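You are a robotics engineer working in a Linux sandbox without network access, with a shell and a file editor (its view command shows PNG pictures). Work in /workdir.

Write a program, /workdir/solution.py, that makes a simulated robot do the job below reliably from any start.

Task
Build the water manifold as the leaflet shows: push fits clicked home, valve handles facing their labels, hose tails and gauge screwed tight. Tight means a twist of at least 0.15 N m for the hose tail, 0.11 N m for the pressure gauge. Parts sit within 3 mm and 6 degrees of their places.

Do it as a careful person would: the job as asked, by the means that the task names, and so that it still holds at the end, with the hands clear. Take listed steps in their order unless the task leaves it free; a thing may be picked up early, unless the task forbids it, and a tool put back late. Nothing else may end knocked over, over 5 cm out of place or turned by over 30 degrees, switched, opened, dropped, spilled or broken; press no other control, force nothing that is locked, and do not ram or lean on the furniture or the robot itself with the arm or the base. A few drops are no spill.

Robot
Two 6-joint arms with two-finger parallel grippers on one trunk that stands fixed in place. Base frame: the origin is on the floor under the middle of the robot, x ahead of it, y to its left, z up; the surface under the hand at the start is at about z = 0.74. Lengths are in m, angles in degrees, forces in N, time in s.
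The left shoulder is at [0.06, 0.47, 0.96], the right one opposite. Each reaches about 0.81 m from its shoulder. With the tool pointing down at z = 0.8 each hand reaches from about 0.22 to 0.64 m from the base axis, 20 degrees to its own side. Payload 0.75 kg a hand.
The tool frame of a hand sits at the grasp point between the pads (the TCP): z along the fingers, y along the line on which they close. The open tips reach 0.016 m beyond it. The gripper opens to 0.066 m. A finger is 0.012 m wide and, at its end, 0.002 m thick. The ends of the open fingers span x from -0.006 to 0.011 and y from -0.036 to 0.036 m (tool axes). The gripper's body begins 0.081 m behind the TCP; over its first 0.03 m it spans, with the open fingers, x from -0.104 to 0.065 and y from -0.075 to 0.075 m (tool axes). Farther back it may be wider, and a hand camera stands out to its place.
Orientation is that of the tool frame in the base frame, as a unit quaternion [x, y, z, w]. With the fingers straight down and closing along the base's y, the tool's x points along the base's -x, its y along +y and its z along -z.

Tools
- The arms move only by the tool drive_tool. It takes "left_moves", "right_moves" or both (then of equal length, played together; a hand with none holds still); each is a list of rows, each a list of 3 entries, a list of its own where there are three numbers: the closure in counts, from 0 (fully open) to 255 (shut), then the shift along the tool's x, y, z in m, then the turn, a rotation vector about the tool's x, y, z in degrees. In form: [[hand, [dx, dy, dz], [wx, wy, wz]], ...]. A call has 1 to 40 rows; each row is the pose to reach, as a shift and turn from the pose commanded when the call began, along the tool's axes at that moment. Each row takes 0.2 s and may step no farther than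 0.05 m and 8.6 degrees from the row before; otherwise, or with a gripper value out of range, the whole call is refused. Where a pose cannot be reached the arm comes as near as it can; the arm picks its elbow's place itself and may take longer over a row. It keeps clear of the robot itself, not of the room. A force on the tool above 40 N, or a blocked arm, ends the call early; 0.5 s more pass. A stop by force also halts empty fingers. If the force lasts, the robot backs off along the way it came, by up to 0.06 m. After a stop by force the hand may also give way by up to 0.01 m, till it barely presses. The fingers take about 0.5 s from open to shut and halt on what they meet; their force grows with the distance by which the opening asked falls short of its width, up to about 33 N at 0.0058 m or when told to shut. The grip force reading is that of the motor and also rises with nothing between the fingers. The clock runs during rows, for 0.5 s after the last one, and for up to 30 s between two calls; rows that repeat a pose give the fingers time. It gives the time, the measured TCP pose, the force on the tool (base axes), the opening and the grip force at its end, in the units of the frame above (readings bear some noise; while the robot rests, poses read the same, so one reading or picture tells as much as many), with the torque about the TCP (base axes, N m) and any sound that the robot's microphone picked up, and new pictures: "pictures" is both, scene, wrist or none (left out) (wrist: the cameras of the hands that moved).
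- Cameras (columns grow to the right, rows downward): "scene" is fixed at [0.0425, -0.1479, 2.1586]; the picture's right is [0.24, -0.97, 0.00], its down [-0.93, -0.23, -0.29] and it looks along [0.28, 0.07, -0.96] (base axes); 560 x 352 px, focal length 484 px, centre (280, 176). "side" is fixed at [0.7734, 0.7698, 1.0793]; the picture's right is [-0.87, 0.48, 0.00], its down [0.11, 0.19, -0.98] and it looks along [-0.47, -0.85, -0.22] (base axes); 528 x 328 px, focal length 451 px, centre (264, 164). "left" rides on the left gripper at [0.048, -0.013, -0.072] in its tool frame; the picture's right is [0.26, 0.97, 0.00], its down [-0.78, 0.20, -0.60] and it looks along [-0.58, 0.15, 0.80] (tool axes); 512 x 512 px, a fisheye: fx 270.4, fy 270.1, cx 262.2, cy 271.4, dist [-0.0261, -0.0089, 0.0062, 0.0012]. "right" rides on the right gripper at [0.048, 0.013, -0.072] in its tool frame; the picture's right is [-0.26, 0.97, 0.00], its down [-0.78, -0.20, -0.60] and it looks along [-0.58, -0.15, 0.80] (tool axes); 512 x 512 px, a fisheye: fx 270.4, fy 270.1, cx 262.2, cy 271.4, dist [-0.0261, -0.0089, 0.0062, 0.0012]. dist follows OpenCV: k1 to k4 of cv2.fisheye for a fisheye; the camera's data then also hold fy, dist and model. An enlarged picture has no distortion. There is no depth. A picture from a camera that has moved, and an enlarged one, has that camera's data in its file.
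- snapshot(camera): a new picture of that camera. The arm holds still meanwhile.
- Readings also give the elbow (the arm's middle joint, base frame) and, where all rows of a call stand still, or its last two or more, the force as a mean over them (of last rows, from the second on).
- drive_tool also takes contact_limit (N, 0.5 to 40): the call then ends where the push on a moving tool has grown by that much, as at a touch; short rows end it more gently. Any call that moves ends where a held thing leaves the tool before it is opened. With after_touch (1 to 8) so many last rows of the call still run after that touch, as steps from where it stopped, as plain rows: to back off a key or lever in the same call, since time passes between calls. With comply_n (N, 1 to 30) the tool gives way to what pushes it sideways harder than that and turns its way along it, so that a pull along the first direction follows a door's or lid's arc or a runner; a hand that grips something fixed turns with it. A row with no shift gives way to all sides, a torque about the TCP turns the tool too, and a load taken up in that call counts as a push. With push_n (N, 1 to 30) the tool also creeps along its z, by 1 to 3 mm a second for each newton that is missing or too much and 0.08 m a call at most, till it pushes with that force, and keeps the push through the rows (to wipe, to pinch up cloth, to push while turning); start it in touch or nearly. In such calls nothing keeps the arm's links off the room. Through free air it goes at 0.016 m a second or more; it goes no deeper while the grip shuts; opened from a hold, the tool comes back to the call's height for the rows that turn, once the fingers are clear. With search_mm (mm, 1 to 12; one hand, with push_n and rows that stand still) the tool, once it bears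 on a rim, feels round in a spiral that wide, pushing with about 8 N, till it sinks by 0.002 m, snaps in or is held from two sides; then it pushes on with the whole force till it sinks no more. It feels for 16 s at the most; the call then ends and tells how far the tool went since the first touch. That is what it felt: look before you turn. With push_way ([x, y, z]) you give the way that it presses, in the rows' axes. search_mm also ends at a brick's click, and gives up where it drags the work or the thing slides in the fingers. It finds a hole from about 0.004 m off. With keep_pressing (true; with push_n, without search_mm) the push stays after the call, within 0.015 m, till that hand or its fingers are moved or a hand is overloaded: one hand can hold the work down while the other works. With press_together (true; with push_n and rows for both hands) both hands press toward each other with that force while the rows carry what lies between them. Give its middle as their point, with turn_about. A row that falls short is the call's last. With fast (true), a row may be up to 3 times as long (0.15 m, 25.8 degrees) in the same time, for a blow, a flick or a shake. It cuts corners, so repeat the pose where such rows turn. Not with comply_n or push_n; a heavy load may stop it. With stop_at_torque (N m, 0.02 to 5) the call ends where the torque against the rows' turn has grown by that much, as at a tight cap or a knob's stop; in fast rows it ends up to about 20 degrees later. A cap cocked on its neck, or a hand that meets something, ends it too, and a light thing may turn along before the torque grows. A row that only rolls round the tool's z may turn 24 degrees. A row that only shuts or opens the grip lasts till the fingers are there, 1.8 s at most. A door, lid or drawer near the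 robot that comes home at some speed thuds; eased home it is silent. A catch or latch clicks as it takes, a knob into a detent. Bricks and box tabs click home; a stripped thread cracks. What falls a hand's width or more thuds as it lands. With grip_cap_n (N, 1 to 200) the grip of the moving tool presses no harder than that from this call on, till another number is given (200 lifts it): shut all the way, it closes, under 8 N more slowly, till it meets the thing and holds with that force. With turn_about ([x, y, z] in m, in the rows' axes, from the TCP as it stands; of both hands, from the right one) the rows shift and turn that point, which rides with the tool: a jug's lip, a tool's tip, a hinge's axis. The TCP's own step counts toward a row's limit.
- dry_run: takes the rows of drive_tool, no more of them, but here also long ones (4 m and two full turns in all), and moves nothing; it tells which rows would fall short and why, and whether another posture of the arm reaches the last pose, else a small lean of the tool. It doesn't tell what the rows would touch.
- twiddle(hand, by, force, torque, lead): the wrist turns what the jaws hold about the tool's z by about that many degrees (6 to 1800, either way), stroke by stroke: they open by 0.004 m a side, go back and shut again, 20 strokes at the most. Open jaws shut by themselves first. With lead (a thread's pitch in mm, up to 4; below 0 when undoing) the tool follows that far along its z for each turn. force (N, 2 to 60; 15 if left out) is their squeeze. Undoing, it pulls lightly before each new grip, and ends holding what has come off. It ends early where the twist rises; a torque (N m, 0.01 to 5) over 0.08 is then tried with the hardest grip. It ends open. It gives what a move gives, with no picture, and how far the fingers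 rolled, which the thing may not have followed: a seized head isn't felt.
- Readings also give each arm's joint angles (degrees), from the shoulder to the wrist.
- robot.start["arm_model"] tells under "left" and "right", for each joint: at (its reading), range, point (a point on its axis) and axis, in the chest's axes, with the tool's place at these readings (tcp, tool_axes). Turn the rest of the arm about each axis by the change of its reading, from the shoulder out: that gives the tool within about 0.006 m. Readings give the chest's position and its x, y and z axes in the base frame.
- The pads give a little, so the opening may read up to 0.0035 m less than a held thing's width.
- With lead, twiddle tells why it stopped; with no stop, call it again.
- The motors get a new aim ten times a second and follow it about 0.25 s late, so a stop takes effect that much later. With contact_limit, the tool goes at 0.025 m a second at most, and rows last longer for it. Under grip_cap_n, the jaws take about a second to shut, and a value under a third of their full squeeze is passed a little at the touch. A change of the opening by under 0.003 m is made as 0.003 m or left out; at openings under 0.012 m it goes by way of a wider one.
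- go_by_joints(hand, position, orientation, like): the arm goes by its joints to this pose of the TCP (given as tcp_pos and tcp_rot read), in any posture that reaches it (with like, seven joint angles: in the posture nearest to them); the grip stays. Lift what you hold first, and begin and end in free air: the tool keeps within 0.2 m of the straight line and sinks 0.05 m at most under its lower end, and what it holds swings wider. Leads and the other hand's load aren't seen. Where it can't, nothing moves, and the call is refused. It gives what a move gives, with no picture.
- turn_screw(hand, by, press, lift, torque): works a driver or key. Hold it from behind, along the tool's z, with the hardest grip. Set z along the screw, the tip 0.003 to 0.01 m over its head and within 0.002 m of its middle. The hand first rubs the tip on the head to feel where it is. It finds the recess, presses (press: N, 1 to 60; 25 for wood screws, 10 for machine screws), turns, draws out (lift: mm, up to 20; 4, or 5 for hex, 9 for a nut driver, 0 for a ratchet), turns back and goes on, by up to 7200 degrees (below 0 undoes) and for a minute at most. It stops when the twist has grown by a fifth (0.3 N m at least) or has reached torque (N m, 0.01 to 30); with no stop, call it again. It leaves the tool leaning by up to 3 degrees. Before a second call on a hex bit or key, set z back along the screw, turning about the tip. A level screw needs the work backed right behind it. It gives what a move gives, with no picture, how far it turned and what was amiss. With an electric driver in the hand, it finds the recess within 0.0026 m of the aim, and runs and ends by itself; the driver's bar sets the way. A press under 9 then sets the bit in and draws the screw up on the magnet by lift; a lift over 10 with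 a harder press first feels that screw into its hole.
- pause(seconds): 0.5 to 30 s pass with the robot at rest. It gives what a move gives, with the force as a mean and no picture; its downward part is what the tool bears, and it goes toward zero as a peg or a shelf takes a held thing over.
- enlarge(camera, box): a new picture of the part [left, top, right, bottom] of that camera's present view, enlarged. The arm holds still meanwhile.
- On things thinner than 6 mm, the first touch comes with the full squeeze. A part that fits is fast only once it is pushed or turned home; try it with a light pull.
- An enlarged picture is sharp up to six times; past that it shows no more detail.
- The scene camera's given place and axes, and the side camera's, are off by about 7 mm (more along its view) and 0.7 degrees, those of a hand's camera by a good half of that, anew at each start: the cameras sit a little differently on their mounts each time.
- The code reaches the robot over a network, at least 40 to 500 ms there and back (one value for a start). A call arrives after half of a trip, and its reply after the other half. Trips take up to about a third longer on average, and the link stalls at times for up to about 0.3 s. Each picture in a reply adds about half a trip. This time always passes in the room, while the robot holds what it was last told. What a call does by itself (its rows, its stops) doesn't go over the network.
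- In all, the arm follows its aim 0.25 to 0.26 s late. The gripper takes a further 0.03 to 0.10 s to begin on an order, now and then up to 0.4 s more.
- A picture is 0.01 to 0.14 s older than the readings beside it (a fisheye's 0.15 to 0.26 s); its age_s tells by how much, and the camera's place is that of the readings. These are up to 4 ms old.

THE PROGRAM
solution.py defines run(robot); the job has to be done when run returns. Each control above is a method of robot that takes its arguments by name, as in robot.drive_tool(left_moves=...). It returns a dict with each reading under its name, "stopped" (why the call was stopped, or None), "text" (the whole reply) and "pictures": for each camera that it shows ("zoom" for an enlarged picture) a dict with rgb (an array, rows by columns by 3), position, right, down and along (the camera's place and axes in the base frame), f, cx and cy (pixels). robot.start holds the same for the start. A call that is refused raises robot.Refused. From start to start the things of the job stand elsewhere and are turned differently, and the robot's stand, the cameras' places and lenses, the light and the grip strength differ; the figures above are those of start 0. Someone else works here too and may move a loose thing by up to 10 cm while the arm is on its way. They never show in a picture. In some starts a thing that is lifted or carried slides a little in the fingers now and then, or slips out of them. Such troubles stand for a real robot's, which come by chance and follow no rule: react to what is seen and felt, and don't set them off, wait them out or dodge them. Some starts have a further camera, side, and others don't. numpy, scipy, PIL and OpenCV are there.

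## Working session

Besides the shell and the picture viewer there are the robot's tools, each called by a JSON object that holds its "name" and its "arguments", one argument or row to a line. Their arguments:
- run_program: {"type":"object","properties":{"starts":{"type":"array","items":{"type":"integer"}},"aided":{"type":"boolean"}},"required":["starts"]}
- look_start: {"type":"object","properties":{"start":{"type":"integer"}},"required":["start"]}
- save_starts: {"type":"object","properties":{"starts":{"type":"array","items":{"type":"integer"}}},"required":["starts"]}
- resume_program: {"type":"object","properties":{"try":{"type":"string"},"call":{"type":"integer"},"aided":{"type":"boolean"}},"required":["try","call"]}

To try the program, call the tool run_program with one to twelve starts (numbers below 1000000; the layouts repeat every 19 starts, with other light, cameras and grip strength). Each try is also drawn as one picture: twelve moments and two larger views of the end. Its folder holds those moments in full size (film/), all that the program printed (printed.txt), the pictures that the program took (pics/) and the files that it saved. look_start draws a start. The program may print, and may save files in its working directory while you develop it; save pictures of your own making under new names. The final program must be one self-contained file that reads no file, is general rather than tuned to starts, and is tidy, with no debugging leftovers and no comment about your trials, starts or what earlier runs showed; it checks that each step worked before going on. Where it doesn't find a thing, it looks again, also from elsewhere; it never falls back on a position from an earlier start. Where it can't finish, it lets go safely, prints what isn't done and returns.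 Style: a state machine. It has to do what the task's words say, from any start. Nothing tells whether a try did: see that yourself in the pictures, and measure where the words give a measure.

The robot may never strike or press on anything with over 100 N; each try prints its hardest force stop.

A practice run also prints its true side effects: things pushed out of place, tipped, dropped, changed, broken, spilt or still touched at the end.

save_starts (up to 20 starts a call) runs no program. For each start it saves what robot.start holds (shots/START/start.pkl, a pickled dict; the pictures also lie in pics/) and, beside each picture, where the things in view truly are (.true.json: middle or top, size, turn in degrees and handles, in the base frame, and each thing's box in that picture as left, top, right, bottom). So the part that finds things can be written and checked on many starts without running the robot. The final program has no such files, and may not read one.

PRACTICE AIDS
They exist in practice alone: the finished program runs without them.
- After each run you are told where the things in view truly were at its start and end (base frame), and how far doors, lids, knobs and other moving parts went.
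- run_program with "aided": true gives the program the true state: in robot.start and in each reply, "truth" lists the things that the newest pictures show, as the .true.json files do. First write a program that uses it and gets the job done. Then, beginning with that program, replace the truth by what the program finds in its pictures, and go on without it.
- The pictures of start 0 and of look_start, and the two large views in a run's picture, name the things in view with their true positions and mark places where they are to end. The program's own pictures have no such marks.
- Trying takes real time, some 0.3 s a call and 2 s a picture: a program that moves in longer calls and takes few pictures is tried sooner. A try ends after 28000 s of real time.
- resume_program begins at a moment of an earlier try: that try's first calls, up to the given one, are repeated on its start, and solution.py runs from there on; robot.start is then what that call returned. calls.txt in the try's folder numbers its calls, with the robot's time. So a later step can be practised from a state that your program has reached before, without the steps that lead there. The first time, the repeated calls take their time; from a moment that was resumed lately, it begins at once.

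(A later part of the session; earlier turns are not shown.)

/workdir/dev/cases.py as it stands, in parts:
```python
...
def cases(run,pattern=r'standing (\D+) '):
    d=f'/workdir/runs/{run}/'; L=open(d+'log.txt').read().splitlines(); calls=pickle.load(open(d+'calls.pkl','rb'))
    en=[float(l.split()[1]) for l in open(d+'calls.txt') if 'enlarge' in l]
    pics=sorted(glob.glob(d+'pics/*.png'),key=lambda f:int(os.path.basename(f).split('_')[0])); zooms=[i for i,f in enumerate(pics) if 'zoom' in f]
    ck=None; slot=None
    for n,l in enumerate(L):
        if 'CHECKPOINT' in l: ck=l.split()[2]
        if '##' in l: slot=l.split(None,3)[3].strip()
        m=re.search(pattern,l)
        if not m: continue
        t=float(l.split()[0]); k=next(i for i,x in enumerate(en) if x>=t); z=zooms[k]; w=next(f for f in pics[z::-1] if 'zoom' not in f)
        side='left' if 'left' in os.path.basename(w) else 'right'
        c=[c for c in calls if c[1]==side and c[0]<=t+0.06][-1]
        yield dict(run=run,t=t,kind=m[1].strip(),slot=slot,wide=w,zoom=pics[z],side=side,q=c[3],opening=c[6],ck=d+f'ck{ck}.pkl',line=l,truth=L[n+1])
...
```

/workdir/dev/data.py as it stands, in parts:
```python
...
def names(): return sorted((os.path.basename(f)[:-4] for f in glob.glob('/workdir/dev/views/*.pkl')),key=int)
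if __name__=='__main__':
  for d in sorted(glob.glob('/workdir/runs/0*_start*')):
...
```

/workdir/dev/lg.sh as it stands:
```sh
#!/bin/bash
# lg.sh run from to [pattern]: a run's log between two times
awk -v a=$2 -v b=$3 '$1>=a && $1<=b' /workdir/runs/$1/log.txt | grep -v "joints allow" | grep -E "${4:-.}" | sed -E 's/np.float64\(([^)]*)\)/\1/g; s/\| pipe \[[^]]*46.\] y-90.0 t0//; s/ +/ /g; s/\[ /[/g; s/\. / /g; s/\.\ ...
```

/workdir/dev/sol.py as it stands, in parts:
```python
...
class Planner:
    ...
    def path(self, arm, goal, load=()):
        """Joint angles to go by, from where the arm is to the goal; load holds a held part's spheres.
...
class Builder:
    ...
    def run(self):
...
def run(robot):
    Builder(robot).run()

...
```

```bash
cd /workdir; sed -n 1,12p runs/028_start13/calls.txt | cut -c1-200; ls runs/028_start13/pics | head; ls runs/028_start13/pics | wc -l; cat runs/028_start13/pics/$(ls runs/028_start13/pics | grep json | sed -n 20p); cat dev/pick.py; ls runs/028_start13
```

```text
1 2.4 s go_by_joints
2 4.4 s go_by_joints
3 4.5 s snapshot
4 4.8 s enlarge
5 5.0 s enlarge
6 5.3 s enlarge
7 5.5 s enlarge
8 5.7 s enlarge
9 5.9 s enlarge
10 6.2 s enlarge
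11 6.4 s enlarge
12 6.6 s enlarge
000_left.json
000_left.png
000_right.json
000_right.png
000_scene.json
000_scene.png
000_side.json
000_side.png
003_scene.json
003_scene.png
652
{"position": [0.4323, -0.2919, 0.9371], "right": [-0.8606, 0.4794, 0.1719], "down": [0.332, 0.2722, 0.9032], "along": [0.3861, 0.8344, -0.3934], "f": 270.4, "cx": 262.2, "cy": 271.4, "fy": 270.1, "dist": [-0.0261, -0.0089, 0.0062, 0.0012], "model": "fisheye", "age_s": 0.242}"""pick.py run cols scale name... : a sheet of some of a run's pictures"""
import sys,cv2,numpy as np,glob
run=sys.argv[1]; cols=int(sys.argv[2]); sc=float(sys.argv[3]); ims=[]
for n in sys.argv[4:]:
    f=glob.glob(f'/workdir/runs/{run}/pics/{int(n):03d}_*.png')[0] if n.isdigit() else f'/workdir/runs/{run}/{n}'
    im=cv2.imread(f); im=(255*(im/255.)**0.6).astype(np.uint8); cv2.putText(im,n,(4,22),0,0.8,(0,255,255),2); ims.append(im)
h=max(i.shape[0] for i in ims); w=max(i.shape[1] for i in ims)
ims=[np.pad(i,((0,h-i.shape[0]),(0,w-i.shape[1]),(0,0))) for i in ims]
while len(ims)%cols: ims.append(ims[0]*0)
cv2.imwrite('/workdir/pics/a.png',cv2.resize(np.vstack([np.hstack(ims[i:i+cols]) for i in range(0,len(ims),cols)]),None,fx=sc,fy=sc,interpolation=cv2.INTER_AREA))
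calls.pkl
calls.txt
ck0.pkl
ck1.pkl
ck2.pkl
ck3.pkl
ck4.pkl
ck5.pkl
ck6.pkl
ck7.pkl
ck8.pkl
ck9.pkl
film
film.png
fits.png
log.txt
pics
printed.txt
solution.py
trouble459.pkl
trouble519.pkl
trouble566.pkl
trouble582.pkl
trouble736.pkl
trouble748.pkl
trouble774.pkl
trouble789.pkl
trouble846.pkl
trouble859.pkl
trouble900.pkl
trouble915.pkl
trouble948.pkl
```

```bash
cd /workdir; cat > dev/at.py <<'E'
"""at.py cols scale run:t[:kind[:k]] ... : a sheet of the pictures taken last before those times (k: so many earlier)"""
import sys,cv2,numpy as np,glob,os
cols=int(sys.argv[1]); sc=float(sys.argv[2]); ims=[]; run=None
for a in sys.argv[3:]:
    r,t,kind,k=(a.split(':')+['',''])[:4]; run=r or run; d=f'/workdir/runs/{run}/'
    when={int(l.split()[0]):float(l.split()[1]) for l in open(d+'calls.txt') if l[0].isdigit()}
    fs=sorted((int(os.path.basename(f).split('_')[0]),f) for f in glob.glob(d+'pics/*.png'))
    fs=[(n,f) for n,f in fs if when.get(n,0)<=float(t)+0.06 and (('zoom' not in f) if kind=='w' else kind in os.path.basename(f))]
    n,f=fs[-1-int(k or 0)]; im=cv2.imread(f); im=(255*(im/255.)**0.6).astype(np.uint8); cv2.putText(im,f'{run[4:]} #{n} t{when.get(n,0):.0f}',(4,22),0,0.8,(0,255,255),2); ims.append(im)
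h=max(i.shape[0] for i in ims); w=max(i.shape[1] for i in ims)
ims=[np.pad(i,((0,h-i.shape[0]),(0,w-i.shape[1]),(0,0))) for i in ims]
while len(ims)%cols: ims.append(ims[0]*0)
cv2.imwrite('/workdir/pics/a.png',cv2.resize(np.vstack([np.hstack(ims[i:i+cols]) for i in range(0,len(ims),cols)]),None,fx=sc,fy=sc,interpolation=cv2.INTER_AREA))
E
for s in 0 9 16; do echo == $s; bash dev/lg.sh 028_start$s 0 3000 | awk '/pick strainer washer [lr]/{b=""} {b=b"\n"$0} /does not sit/{print b}' | grep -E "held|carrier|offered|lowered|dropping|truth|pick str|shift" | cut -c1-130; done
```

```text
== 0
 418.3 pick strainer washer right width 0.024 0.0192 2.3
 420.1 held strainer washer 0.54 275 [2.4 0.5 -2 ] [0.1 0.4 -0.3]
 420.1 held strainer washer 0.22 196 [-2.7 0.6 -2.2] [-0.8 22.2 0.5]
 428.4 held strainer washer 0.65 226 [-0.2 -0.1 0.7] [-0.1 -0.5 0 ]
 428.4 held strainer washer 0.65 227 [-0.2 -0.1 0.8] [-0.1 -0.6 -0 ]
 428.4 shift 0.88 1609 [-0.5 -0.4 0.6]
 428.4 carrier 0.75 [0.2 0.3]
 432.5 offered [1.4 1.9 11.5] [0.1 -0.5 0.6] F [0.6 0.4 0.7] T [-0.14 0.05 0.01]
 434.0 lowered [0.4 0.6 5.3] [0.1 -0.3 0.1] F [3.8 5.3 2 ] T [-0.05 -0.03 -0.01]
 436.4 dropping [0.4 1.1 0.6] [0.1 -0.1 0.2] F [5.6 8 -1.9] T [-0.1 0.04 0.02]
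 439.4 shift 0.89 1654 [-0.3 -0.5 0.5]
 439.4 truth | washer [11 127 166] y216 t26 | valve [3 127 130] y4 t0 mine [12 128 160]
== 9
 559.0 pick strainer washer right width 0.024 0.0197 3.8
 560.6 held strainer washer 0.47 327 [1.1 -0.1 -1.9] [0.5 -1.2 0.2]
 560.6 held strainer washer 0.47 327 [1.1 -0.1 -1.9] [0.5 -1.2 0.3]
 571.0 held strainer washer 0.5 309 [1.2 0.6 -2.6] [0 2.6 0.1]
 571.0 held strainer washer 0.52 308 [1.4 0.6 -3.1] [-0.2 2.9 0.1]
 571.0 shift 0.85 1674 [-0.1 -0.5 0.2]
 571.0 carrier 0.75 [-0 -0.2]
 574.5 offered [0.5 0.4 7.5] [0.1 0 -0.1] F [6 8.1 0.6] T [0.08 -0.11 0 ]
 575.7 lowered [1 1.1 4.8] [0.4 -0.5 0.2] F [4.5 5.6 4.3] T [-0.05 0.14 -0.04]
 576.4 dropping [0 0.5 0.8] [0 -0.5 0.3] F [1.3 2 4 ] T [-0.06 0.11 -0 ]
 579.8 shift 0.85 1496 [-0.2 -0 0.3]
 579.8 truth | washer [12 -44 200] y-10 t22 | valve [4 -43 166] y2 t1 mine [12 -42 195]
== 16
 596.0 pick strainer washer left width 0.024 0.019 2.4
 597.8 held strainer washer 0.56 275 [-0.1 -0.3 -3.2] [-0.3 -0.3 0.3]
 597.8 held strainer washer 0.21 200 [-5 0.1 -2.3] [-0.2 16.5 0.1]
 604.7 held strainer washer 0.58 218 [-0.2 -0 0.4] [-0.2 -0.4 0.5]
 604.7 held strainer washer 0.57 217 [-0.2 -0 0.4] [-0.2 -0.4 0.5]
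 604.7 shift 0.87 1348 [0.4 0.2 0.6]
 604.7 carrier 0.75 [-0.1 0.1]
 608.7 offered [-0.7 -0.7 3.5] [-0 0.7 0.4] F [-0.6 0.3 -1.4] T [-0.04 -0.04 0.05]
 609.6 lowered [-0.4 0.6 0.4] [-0.2 0.2 0.2] F [0.5 0.3 4.6] T [-0.01 0.12 -0.04]
 609.6 dropping [-0.4 0.6 0.4] [-0.2 0.2 0.2] F [0.5 0.3 4.6] T [-0.01 0.12 -0.04]
 612.6 shift 0.81 1549 [0.3 0 0.3]
 612.6 truth | washer [12 44 182] y-57 t22 | valve [4 42 147] y2 t0 mine [12 42 177]
```

```bash
cd /workdir; python dev/at.py 5 0.62 028_start0:428.4:w :428.4:zoom:1 :428.4:zoom :439.4:w :439.4:zoom 028_start9:571:w :571:zoom:1 :571:zoom :579.8:w :579.8:zoom 028_start16:604.7:w :604.7:zoom:1 :604.7:zoom :612.6:w :612.6:zoom 028_start13:449.3:w :449.3:zoom:1 :449.3:zoom :458.9:w :458.9:zoom :557.2:w :557.2:zoom:1 :557.2:zoom :566.4:w :566.4:zoom
```

```text
(no output)
```

View /workdir/pics/a.png

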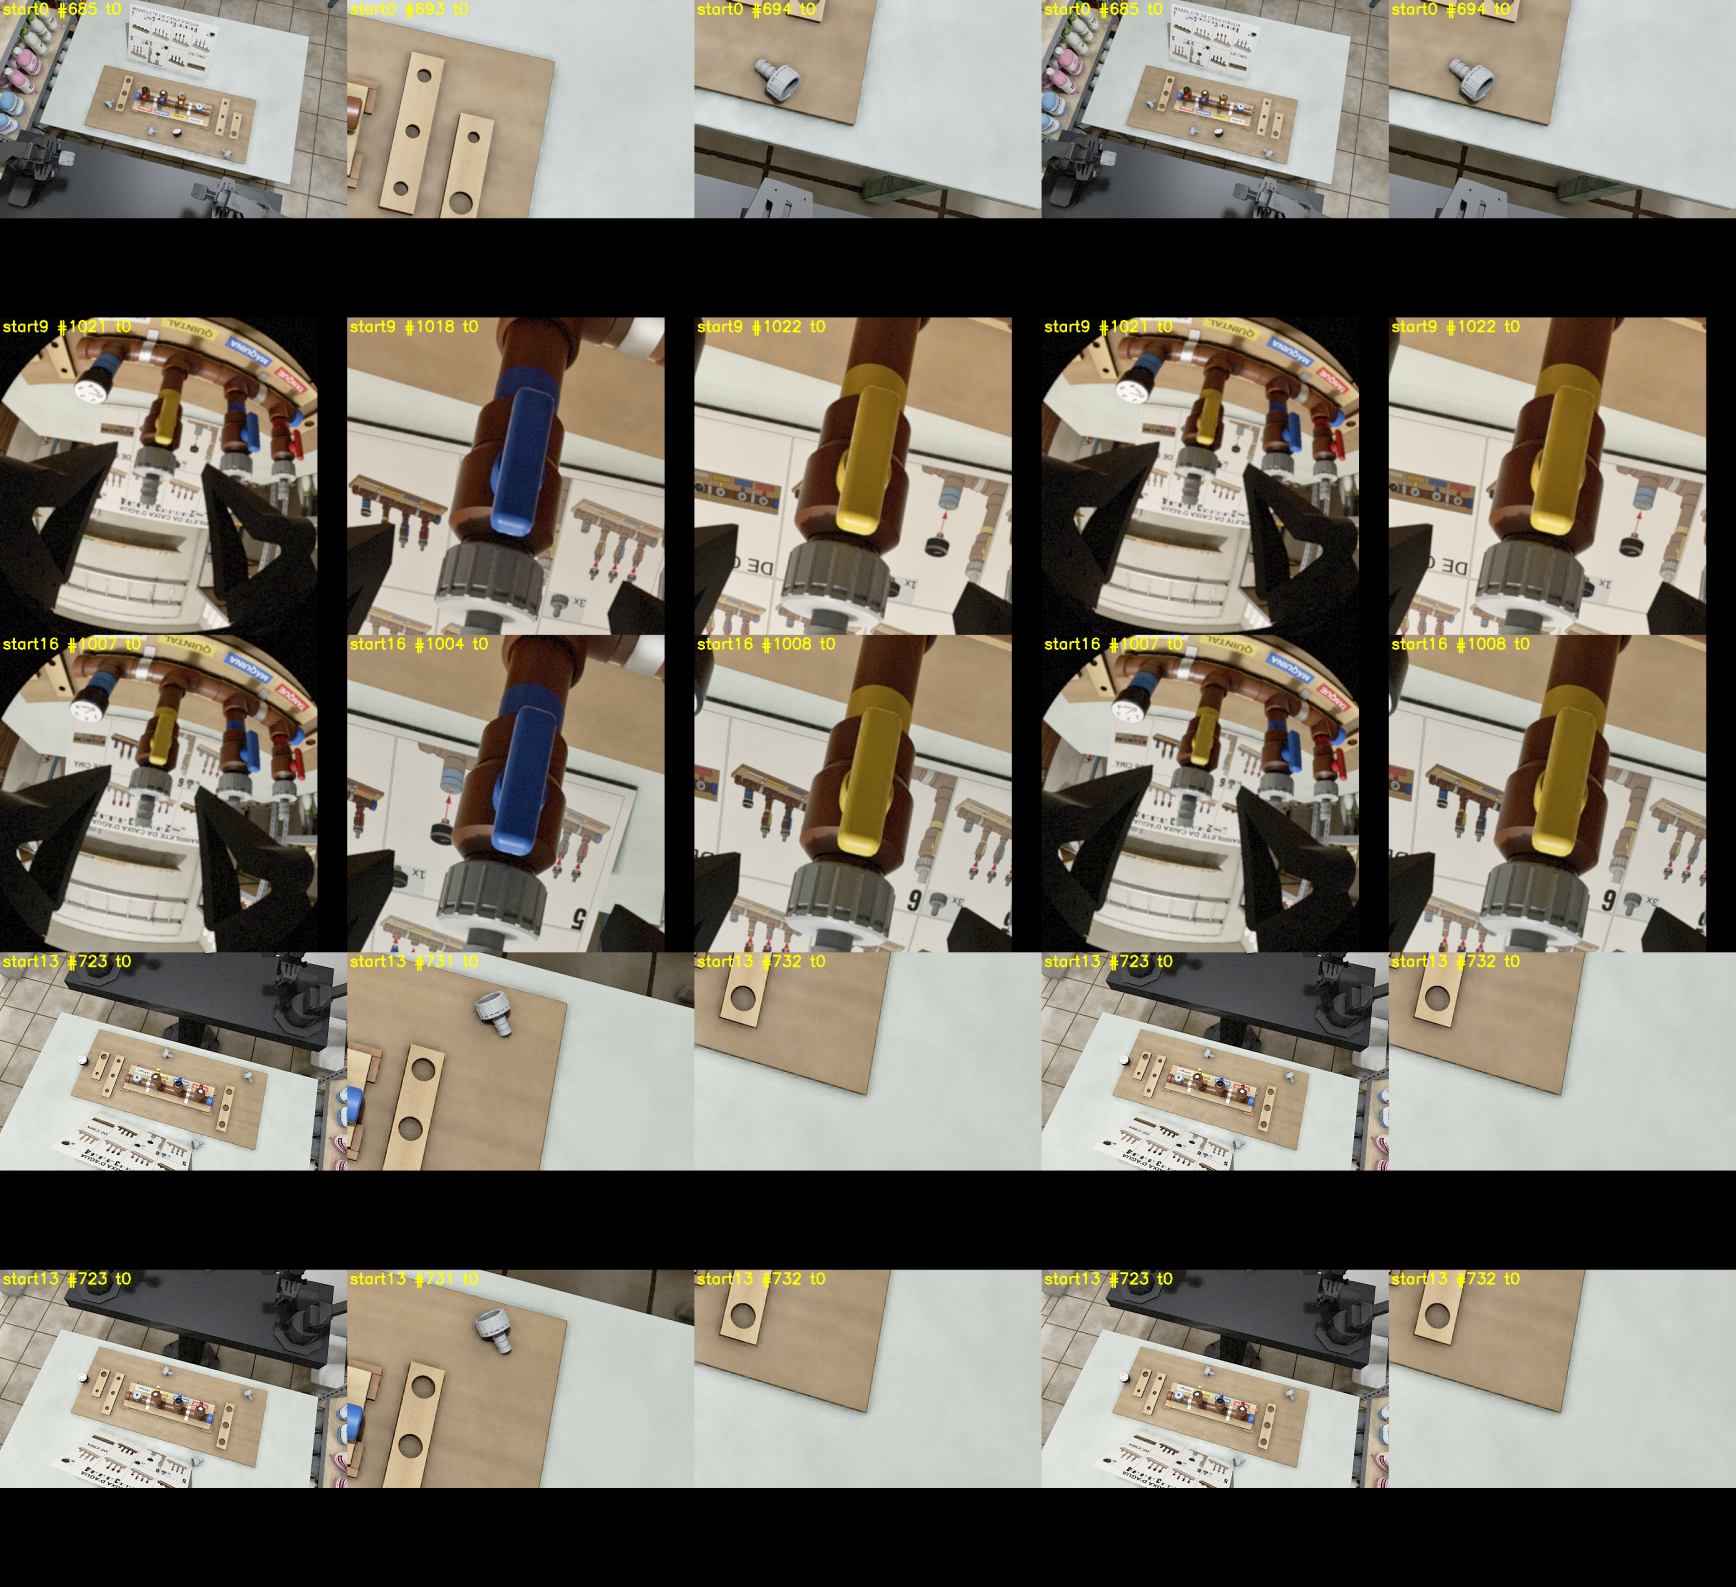

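```bash
cd /workdir; cat > dev/at.py <<'E'
"""at.py cols scale run:t[:w|z[:k]] ... : a sheet of the zooms taken last before those times (k: so many earlier; w: the wide picture before it)"""
import sys,cv2,numpy as np,glob,os
def find(run,t,kind='z',k=0):
    d=f'/workdir/runs/{run}/'; en=[float(l.split()[1]) for l in open(d+'calls.txt') if 'enlarge' in l]
    pics=sorted(glob.glob(d+'pics/*.png'),key=lambda f:int(os.path.basename(f).split('_')[0])); zooms=[i for i,f in enumerate(pics) if 'zoom' in f]
    j=next((i for i,x in enumerate(en) if x>=t),len(en))-k; z=zooms[j]
    return (next(f for f in pics[z::-1] if 'zoom' not in f) if kind=='w' else pics[z]),en[j]
if __name__=='__main__':
    cols=int(sys.argv[1]); sc=float(sys.argv[2]); ims=[]; run=None
    for a in sys.argv[3:]:
        r,t,kind,k=(a.split(':')+['',''])[:4]; run=r or run; f,t=find(run,float(t),kind,-int(k or 0))
        im=cv2.imread(f); im=(255*(im/255.)**0.6).astype(np.uint8); cv2.putText(im,f'{run[4:]} {os.path.basename(f)[:-4]} t{t:.0f}',(4,22),0,0.8,(0,255,255),2); ims.append(im)
    h=max(i.shape[0] for i in ims); w=max(i.shape[1] for i in ims)
    ims=[np.pad(i,((0,h-i.shape[0]),(0,w-i.shape[1]),(0,0))) for i in ims]
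    while len(ims)%cols: ims.append(ims[0]*0)
    cv2.imwrite('/workdir/pics/a.png',cv2.resize(np.vstack([np.hstack(ims[i:i+cols]) for i in range(0,len(ims),cols)]),None,fx=sc,fy=sc,interpolation=cv2.INTER_AREA))
E
python dev/at.py 4 0.66 028_start0:428.4:w :428.4:z :428.4:z:1 :439.4:z 028_start9:571:w :571:z :571:z:1 :579.8:z 028_start16:604.7:w :604.7:z :604.7:z:1 :612.6:z 028_start13:449.3:w :449.3:z :449.3:z:1 :458.9:z :557.2:w :557.2:z :557.2:z:1 :566.4:z
```

```text
(no output)
```

View /workdir/pics/a.png

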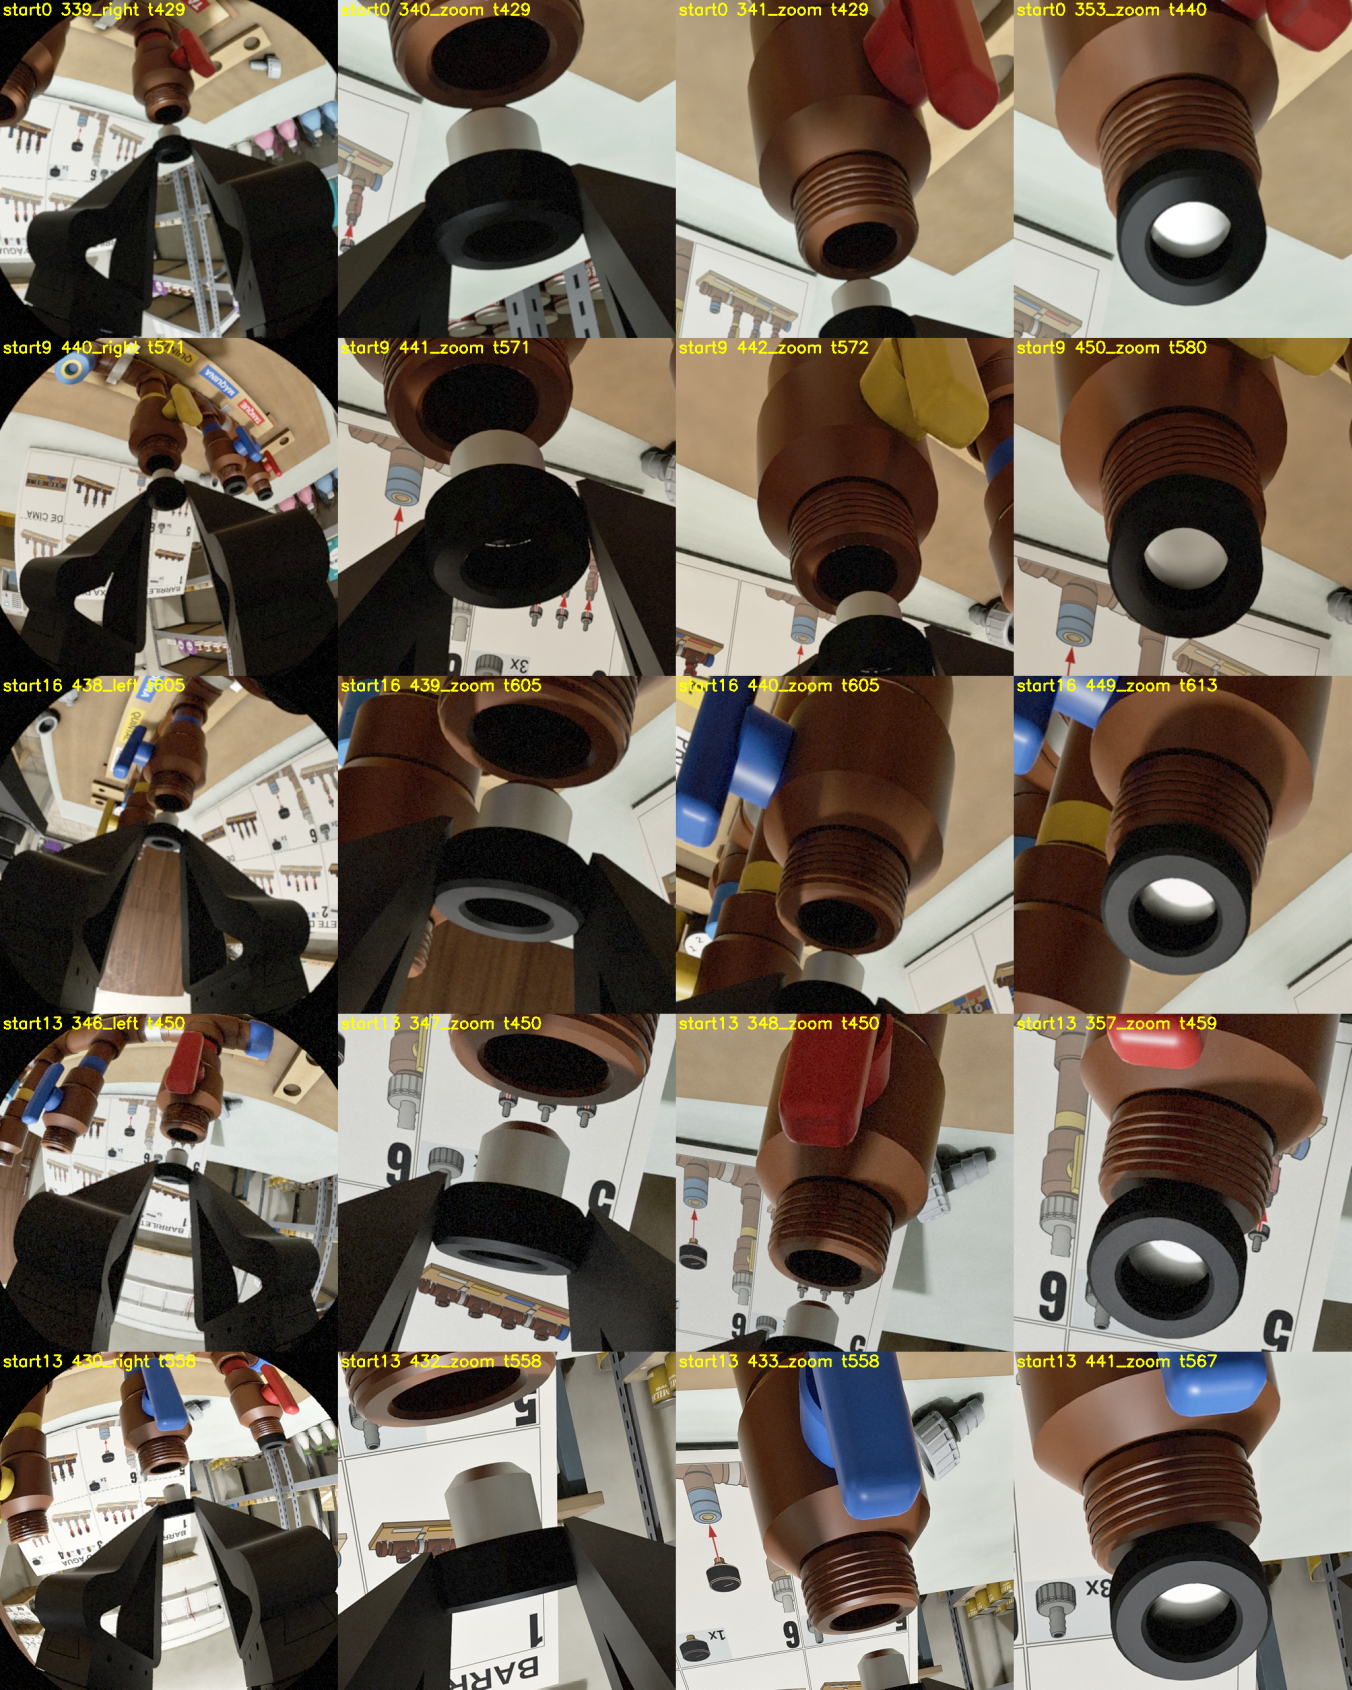

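```bash
cd /workdir; cat src/10_shapes.py | sed -n 1,159p; sed -n 60,202p src/20_fitting.py
```

```text
# ------------------------------------------------------------------------------------ shapes
COLOURS = dict(     # red, green, blue, and how far the hue and the brightness vary
    unknown=(120, 120, 120, 0.01, 0.01), finger=(14, 14, 14, 0.01, 0.01),
    table=(175, 177, 157, 0.022, 0.05), board=(138, 106, 68, 0.04, 0.07), wood=(188, 148, 94, 0.05, 0.08),
    cleat=(140, 88, 52, 0.08, 0.1), hole=(70, 53, 34, 0.07, 0.12), pvc=(90, 46, 26, 0.17, 0.15),
    bore=(26, 16, 12, 0.15, 0.15), red=(165, 35, 32, 0.3, 0.15), blue=(46, 90, 155, 0.22, 0.16),
    yellow=(209, 175, 50, 0.2, 0.13), white=(230, 229, 224, 0.05, 0.07), grey=(140, 139, 131, 0.03, 0.1),
    shade=(48, 48, 44, 0.06, 0.2), black=(22, 20, 17, 0.11, 0.16), brass=(130, 96, 32, 0.15, 0.15),
    steel=(155, 152, 140, 0.06, 0.14), paper=(186, 178, 160, 0.025, 0.06), mesh=(205, 205, 198, 0.05, 0.16))
MAT = {name: i for i, name in enumerate(COLOURS)}


class Revolved:
    """A solid of revolution about its own z. The profile runs from the bottom over the
    outside to the top: (z, r, material of the stretch that ends here), in mm."""

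    def __init__(self, profile, frame=shift()):
        self.profile, self.frame, self.back = profile, frame, np.linalg.inv(frame)
        self.z, self.r = (np.array([p[k] for p in profile], float) * MM for k in (0, 1))
        self.mat = np.array([MAT[p[2]] for p in profile[1:]])
        self.centre = apply(frame, [0, 0, (self.z.min() + self.z.max()) / 2])
        self.size = np.hypot(np.ptp(self.z) / 2, self.r.max())
        dz, dr = np.diff(self.z), np.diff(self.r)
        self.flat = np.abs(dz) < 1e-7
        self.slope = dr / np.where(self.flat, 1, dz)
        self.normal = unit(np.stack([dz, -dr], 1))

    def moved(self, T):
        return Revolved(self.profile, T @ self.frame)

    def hit(self, eye, rays):
        o, d = apply(self.back, eye), rays @ self.back[:3, :3].T
        k, z0, z1, r0, r1 = self.slope, self.z[:-1], self.z[1:], self.r[:-1], self.r[1:]
        dz = d[:, 2:] + 1e-12
        ro = r0 + k * (o[2] - z0)
        a = (d[:, :1] ** 2 + d[:, 1:2] ** 2) - (k * dz) ** 2 + 1e-14
        b = (d[:, :2] @ o[:2])[:, None] - ro * k * dz
        disc = b * b - a * (o[0] ** 2 + o[1] ** 2 - ro * ro)
        root = np.sqrt(np.maximum(disc, 0))
        best = np.full(a.shape, np.inf)
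        for t in ((-b - root) / a, (-b + root) / a):
            z = o[2] + t * dz
            ok = (disc > 0) & (t > 0) & ((z - z0) * (z - z1) <= 0) & ~self.flat
            best = np.where(ok & (t < best), t, best)
        t = (z0 - o[2]) / dz
        r = np.hypot(o[0] + t * d[:, :1], o[1] + t * d[:, 1:2])
        best = np.where(self.flat & (t > 0) & ((r - r0) * (r - r1) <= 0), t, best)
        i = best.argmin(1)
        t = best[np.arange(len(d)), i]
        out = unit(o[:2] + np.where(np.isfinite(t), t, 0)[:, None] * d[:, :2] + 1e-12)
        normal = np.concatenate([out * self.normal[i, :1], self.normal[i, 1:]], 1)
        return t, self.mat[i], normal @ self.back[:3, :3]

    def outline(self, eye, step):
        o = apply(self.back, eye)
        points, tangents = [], []
        for z, r in zip(self.z, self.r):
            if r > 0:
                n = max(10, int(2 * np.pi * r / step))
                a = np.arange(n) * (2 * np.pi / n)
                points.append(np.stack([r * np.cos(a), r * np.sin(a), 0 * a + z], 1))
                tangents.append(np.stack([-np.sin(a), np.cos(a), 0 * a], 1))
        for i in np.flatnonzero(~self.flat & (self.normal[:, 0] > 0)):
            c = (self.r[i] + self.slope[i] * (o[2] - self.z[i])) / (np.hypot(o[0], o[1]) + 1e-9)
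            r, z = self.r[i:i + 2], self.z[i:i + 2]
            for a in np.arctan2(o[1], o[0]) + np.arccos(c) * np.array([1, -1]) if abs(c) < 1 else ():
                add_line(points, tangents, *np.stack([r * np.cos(a), r * np.sin(a), z], 1), step)
        return apply(self.frame, np.vstack(points)), np.vstack(tangents) @ self.frame[:3, :3].T


class Convex:
    """The convex hull of some corners (in mm)."""

    def __init__(self, corners, material):
        self.corners = np.array(corners, float) * MM
        self.mat = MAT[material]
        self.centre = (self.corners.min(0) + self.corners.max(0)) / 2
        self.size = norm(self.corners - self.centre, axis=1).max()
        hull = ConvexHull(self.corners)
        self.planes = np.unique(hull.equations.round(7), axis=0)
        self.edges = [np.intersect1d(hull.simplices[i], hull.simplices[j])
                      for i, near in enumerate(hull.neighbors) for j in near
                      if i < j and hull.equations[i, :3] @ hull.equations[j, :3] < 0.999]

    def hit(self, eye, rays):
        rate = rays @ self.planes[:, :3].T + 1e-13
        t = -(self.planes[:, :3] @ eye + self.planes[:, 3]) / rate
        entry = np.where(rate < 0, t, -np.inf)
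        near, far = entry.max(1), np.where(rate > 0, t, np.inf).min(1)
        return (np.where((near <= far) & (near > 0), near, np.inf), np.full(len(rays), self.mat),
                self.planes[entry.argmax(1), :3])

    def outline(self, eye, step):
        points, tangents = [], []
        for edge in self.edges:
            add_line(points, tangents, *self.corners[edge], step)
        return np.vstack(points), np.vstack(tangents)


def add_line(points, tangents, a, b, step):
    length = np.sqrt((b - a) @ (b - a))
    n = int(length / step + 0.6)
    points.append(a + (b - a) * ((np.arange(n) + 0.5) / max(n, 1))[:, None])
    tangents.append(np.repeat((b - a)[None] / length, n, 0))


def cuboid(x, y, z, material):
    return Convex(list(itertools.product(x, y, z)), material)


def cast(bodies, rays):
    """The first hit of rays from the origin on bodies [(solids, pose)]: depth, material, normal."""
    depth, mat, normal = np.full(len(rays), np.inf), np.zeros(len(rays), int), np.zeros((len(rays), 3))
    for solids, T in bodies:
        eye, local = -T[:3, 3] @ T[:3, :3], rays @ T[:3, :3]
        for solid in solids:
            to = solid.centre - eye
            along = local @ to
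            i = np.flatnonzero((to @ to - along ** 2 < solid.size ** 2) & (along > -solid.size))
            if len(i):
                t, m, n = solid.hit(eye, local[i])
                first = t < depth[i]
                i = i[first]
                depth[i], mat[i], normal[i] = t[first], m[first], n[first] @ T[:3, :3].T
    return depth, mat, normal


class Block:
    """A box, or a cylinder along its z, that the hands keep clear of."""

    def __init__(self, frame, half, is_round=False):
        self.frame, self.back, self.half, self.is_round = frame, inv(frame), np.array(half), is_round

    def moved(self, T):
        return Block(T @ self.frame, self.half, self.is_round)

    def distance(self, points):
        x, y, z = self.back[:3, :3] @ points.T + self.back[:3, 3:]
        z = np.abs(z) - self.half[2]
        if self.is_round:
            x = np.sqrt(x * x + y * y) - self.half[0]
            y = np.minimum(x, 0)
            inside = np.maximum(x, z)
        else:
            x, y = np.abs(x) - self.half[0], np.abs(y) - self.half[1]
            inside = np.maximum(np.maximum(x, y), z)
        x, y, z = np.maximum(x, 0), np.maximum(y, 0), np.maximum(z, 0)
        return np.sqrt(x * x + y * y + z * z) + np.minimum(inside, 0)


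def box(x, y, z):
    ranges = np.array([x, y, z]) * MM
    return Block(shift(*ranges.mean(1)), np.abs(np.diff(ranges)[:, 0]) / 2)


def drum(z0, z1, r):
    return Block(shift(z=(z0 + z1) / 2 * MM), np.array([r, r, (z1 - z0) / 2]) * MM, True)


                rgb = cv2.GaussianBlur(self.rgb.astype(np.float32), (0, 0), sigma)
                self.blurred[sigma] = rgb, features(rgb)
        return self.blurred[sigma]

    def shows(self, uv, margin=4):
        u, v = uv[..., 0], uv[..., 1]
        ok = (u > margin) & (v > margin) & (u < self.size[0] - margin) & (v < self.size[1] - margin)
        if self.fisheye is not None:
            ok &= np.hypot(u - self.centre[0], v - self.centre[1]) < 1.06 * self.f - margin
        return ok


class Edges:
    """The edges of a body that a view should show, with the contrast expected across each."""

    def __init__(self, view, solids, T, others, pitch=5.0, most=1000):
        eye = inv(T)[:3, 3]
        lines = [s.outline(eye, pitch * max(norm(s.centre - eye) - 0.4 * s.size, 0.08) / view.f)
                 for s in solids]
        points, tangent = (np.vstack(column) for column in zip(*lines))
        seen = apply(T, points)
        uv, far = view.project(seen), norm(seen, axis=1)
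        bodies = [(solids, T)] + list(others)
        i = np.flatnonzero(view.shows(uv) & (seen[:, 2] > 0.01))
        i = i[np.linspace(0, len(i) - 1, min(len(i), 4 * most)).astype(int)]
        i = i[cast(bodies, seen[i] / far[i, None])[0] > far[i] - 0.6 * MM]
        i = i[np.linspace(0, len(i) - 1, min(len(i), 2 * most)).astype(int)]
        along = view.project(apply(T, points[i] + 1e-4 * tangent[i])) - uv[i]
        across = unit(along[:, ::-1] * [1, -1] + 1e-12)
        beside = cast(bodies, view.rays(np.vstack([uv[i] + 1.5 * across, uv[i] - 1.5 * across])))
        (da, db), (ma, mb), (na, nb) = (np.split(column, 2) for column in beside)
        da, db = np.minimum(da, 9), np.minimum(db, 9)
        keep = (ma != mb) | (np.abs(da - db) > 0.004 + 0.02 * far[i]) | ((na * nb).sum(1) < 0.75)
        keep &= np.abs(np.minimum(da, db) - far[i]) < 0.005 + 8 * far[i] / view.f
        keep &= norm(along, axis=1) > 0.25e-4 * view.f / far[i]
        if np.all(solids[0].mat == MAT['finger']):
            keep &= (points[i, 2] > -0.03) & (np.minimum(ma, mb) == MAT['unknown'])
            ma, mb = (np.where(m == MAT['unknown'], MAT['white'], m) for m in (ma, mb))
        else:
            keep &= (ma != MAT['finger']) & (mb != MAT['finger'])
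        self.view, self.points, self.across = view, points[i][keep], across[keep]
        contrast = LOOKS[ma[keep]] - LOOKS[mb[keep]]
        self.strength = norm(contrast, axis=1)
        self.signed = (np.minimum(ma, mb)[keep] > 0) & (self.strength > 0.07)
        self.way = unit(contrast + 1e-9)

    def place(self, T):
        """The edges' pixels, and how these move with a small motion of the body."""
        steps = np.vstack([np.zeros(3), 1e-5 * np.eye(3)])
        uv = self.view.project(apply(T, self.points[:, None] + steps))
        moves = np.swapaxes(uv[:, 1:] - uv[:, :1], 1, 2) / 1e-5
        return uv[:, 0], np.concatenate([moves, np.cross(self.points[:, None], moves)], 2)

    def match(self, contrast):
        """How well measured contrasts (edges by trials by features) suit the expected ones, 0 to 1."""
        size = np.sqrt(np.einsum('ijk,ijk->ij', contrast, contrast)) + 1e-6
        part = (contrast @ self.way[:, :, None].astype(np.float32))[..., 0]
        signed = np.maximum(part, 0) * (0.3 + 0.7 * (part / size) ** 2)
        scale = np.clip(0.35 * self.strength, 0.04, 0.3)[:, None].astype(np.float32)
        return np.where(self.signed[:, None], signed / (signed + scale), 0.6 * size / (size + 0.1))

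    def candidates(self, T, reach):
        """Up to three edges of the picture across each model edge: offsets in pixels and their worth."""
        uv = self.view.project(apply(T, self.points))
        s = np.arange(-reach - 2, reach + 2.01, 0.5)
        line = uv[:, None] + s[:, None] * self.across[:, None]
        aside = self.across[:, None, ::-1] * [1.3, -1.3]
        colours, looks = (sum(lookup(image, line + k * aside) for k in (-1, 0, 1)) / 3
                          for image in self.view.smooth(0.8))
        worth = self.match(looks[:, 6:] - looks[:, :-6])[:, 1:-1]
        slope = norm(colours[:, 2:] - colours[:, :-2], axis=2)[:, 2:-2]
        before, here, after = slope[:, :-2], slope[:, 1:-1], slope[:, 2:]
        worth = worth * ((here >= before) & (here > after)) * here / (here + 1.5)
        offset = s[4:-4] + 0.25 * (after - before) / np.maximum(2 * here - before - after, 1e-6)
        best = np.argsort(-worth, axis=1)[:, :3]
        return uv, np.take_along_axis(offset, best, 1), np.take_along_axis(worth, best, 1)


class Fit:
    """A body's pose in the camera's frame, its covariance, and the share of its edges that were found."""

    def __init__(self, T, cov, share, count):
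        self.T, self.cov, self.share, self.count = T, cov, share, count


def search(views, solids, T, cov, others=(), rounds=6, trials=300):
    """Coarse alignment: draws poses from the prior and narrows in on those that suit the pictures."""
    random = np.random.default_rng(1)
    sets = [e for e in (Edges(v, solids, T, others, 8, 130) for v in views) if len(e.points) > 4]
    if not sets:
        return T
    placed = [e.place(T) for e in sets]
    prior = np.linalg.inv(cov)
    mean, wide = np.zeros(6), cov
    for k in range(rounds):
        d = mean + random.standard_normal((trials * (3 if k == 0 else 1), 6)) @ np.linalg.cholesky(wide).T
        d[0] = mean
        score, total = 0, 0
        for e, (uv, J) in zip(sets, placed):
            blur = np.sqrt(((J @ wide) * J).sum() / len(J) / 2)
            sigma = min((1.2, 2.0, 3.0, 4.5), key=lambda s: abs(s - 0.3 * blur))
            look, across = e.view.smooth(sigma)[1], (1.4 * sigma * e.across[:, None]).astype(np.float32)
            at = (uv[:, None] + (J @ d.T).transpose(0, 2, 1)).astype(np.float32)
            contrast = lookup(look, at + across) - lookup(look, at - across)
            score = score + (e.match(contrast) * e.view.shows(at)).sum(0)
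            total += len(uv)
        score = score / total - 0.002 * ((d @ prior) * d).sum(1)
        elite = d[np.argsort(-score)[:trials // 15]]
        mean = elite[:6].mean(0)
        wide = 0.7 * np.cov(elite.T) + 0.15 * wide
    return T @ twist(elite[0])


def refine(views, solids, T, cov, others=(), start=None, reaches=(7, 3), pitch=5.0):
    """Fine alignment on the pictures' edges, with the prior (T, cov)."""
    prior, now = np.linalg.inv(cov), T if start is None else start
    info, found, count = prior, 0, 0
    for reach in reaches:
        sets = [e for e in (Edges(v, solids, now, others, pitch) for v in views) if len(e.points) > 4]
        if not sets:
            break
        seen = [e.candidates(now, reach) for e in sets]
        for sigma in np.geomspace(0.6 * reach, max(0.7, 0.15 * reach), 5):
            info, pull, found, count = prior.copy(), -prior @ untwist(inv(T) @ now), 0, 0
            for e, (origin, offset, worth) in zip(sets, seen):
                uv, J = e.place(now)
                miss = offset - ((uv - origin) * e.across).sum(1)[:, None]
                weight = worth * np.exp(-0.25 * (miss / sigma) ** 2)
                i = np.arange(len(uv)), weight.argmax(1)
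                miss, weight, J = miss[i], weight[i], np.einsum('ni,nik->nk', e.across, J)
                info += J.T @ (J * weight[:, None]) * 0.3
                pull += J.T @ (weight * miss) * 0.3
                votes = np.where(e.signed, 1, 0.4)
                found += np.minimum(weight / np.where(e.signed, 0.3, 0.15), 1) @ votes
                count += votes.sum()
            now = now @ twist(np.linalg.solve(info, pull))
    return Fit(now, np.linalg.inv(info), found / max(count, 1), count)


def align(views, solids, T, cov, others=()):
    return refine(views, solids, T, cov, others, search(views, solids, T, cov, others))
```

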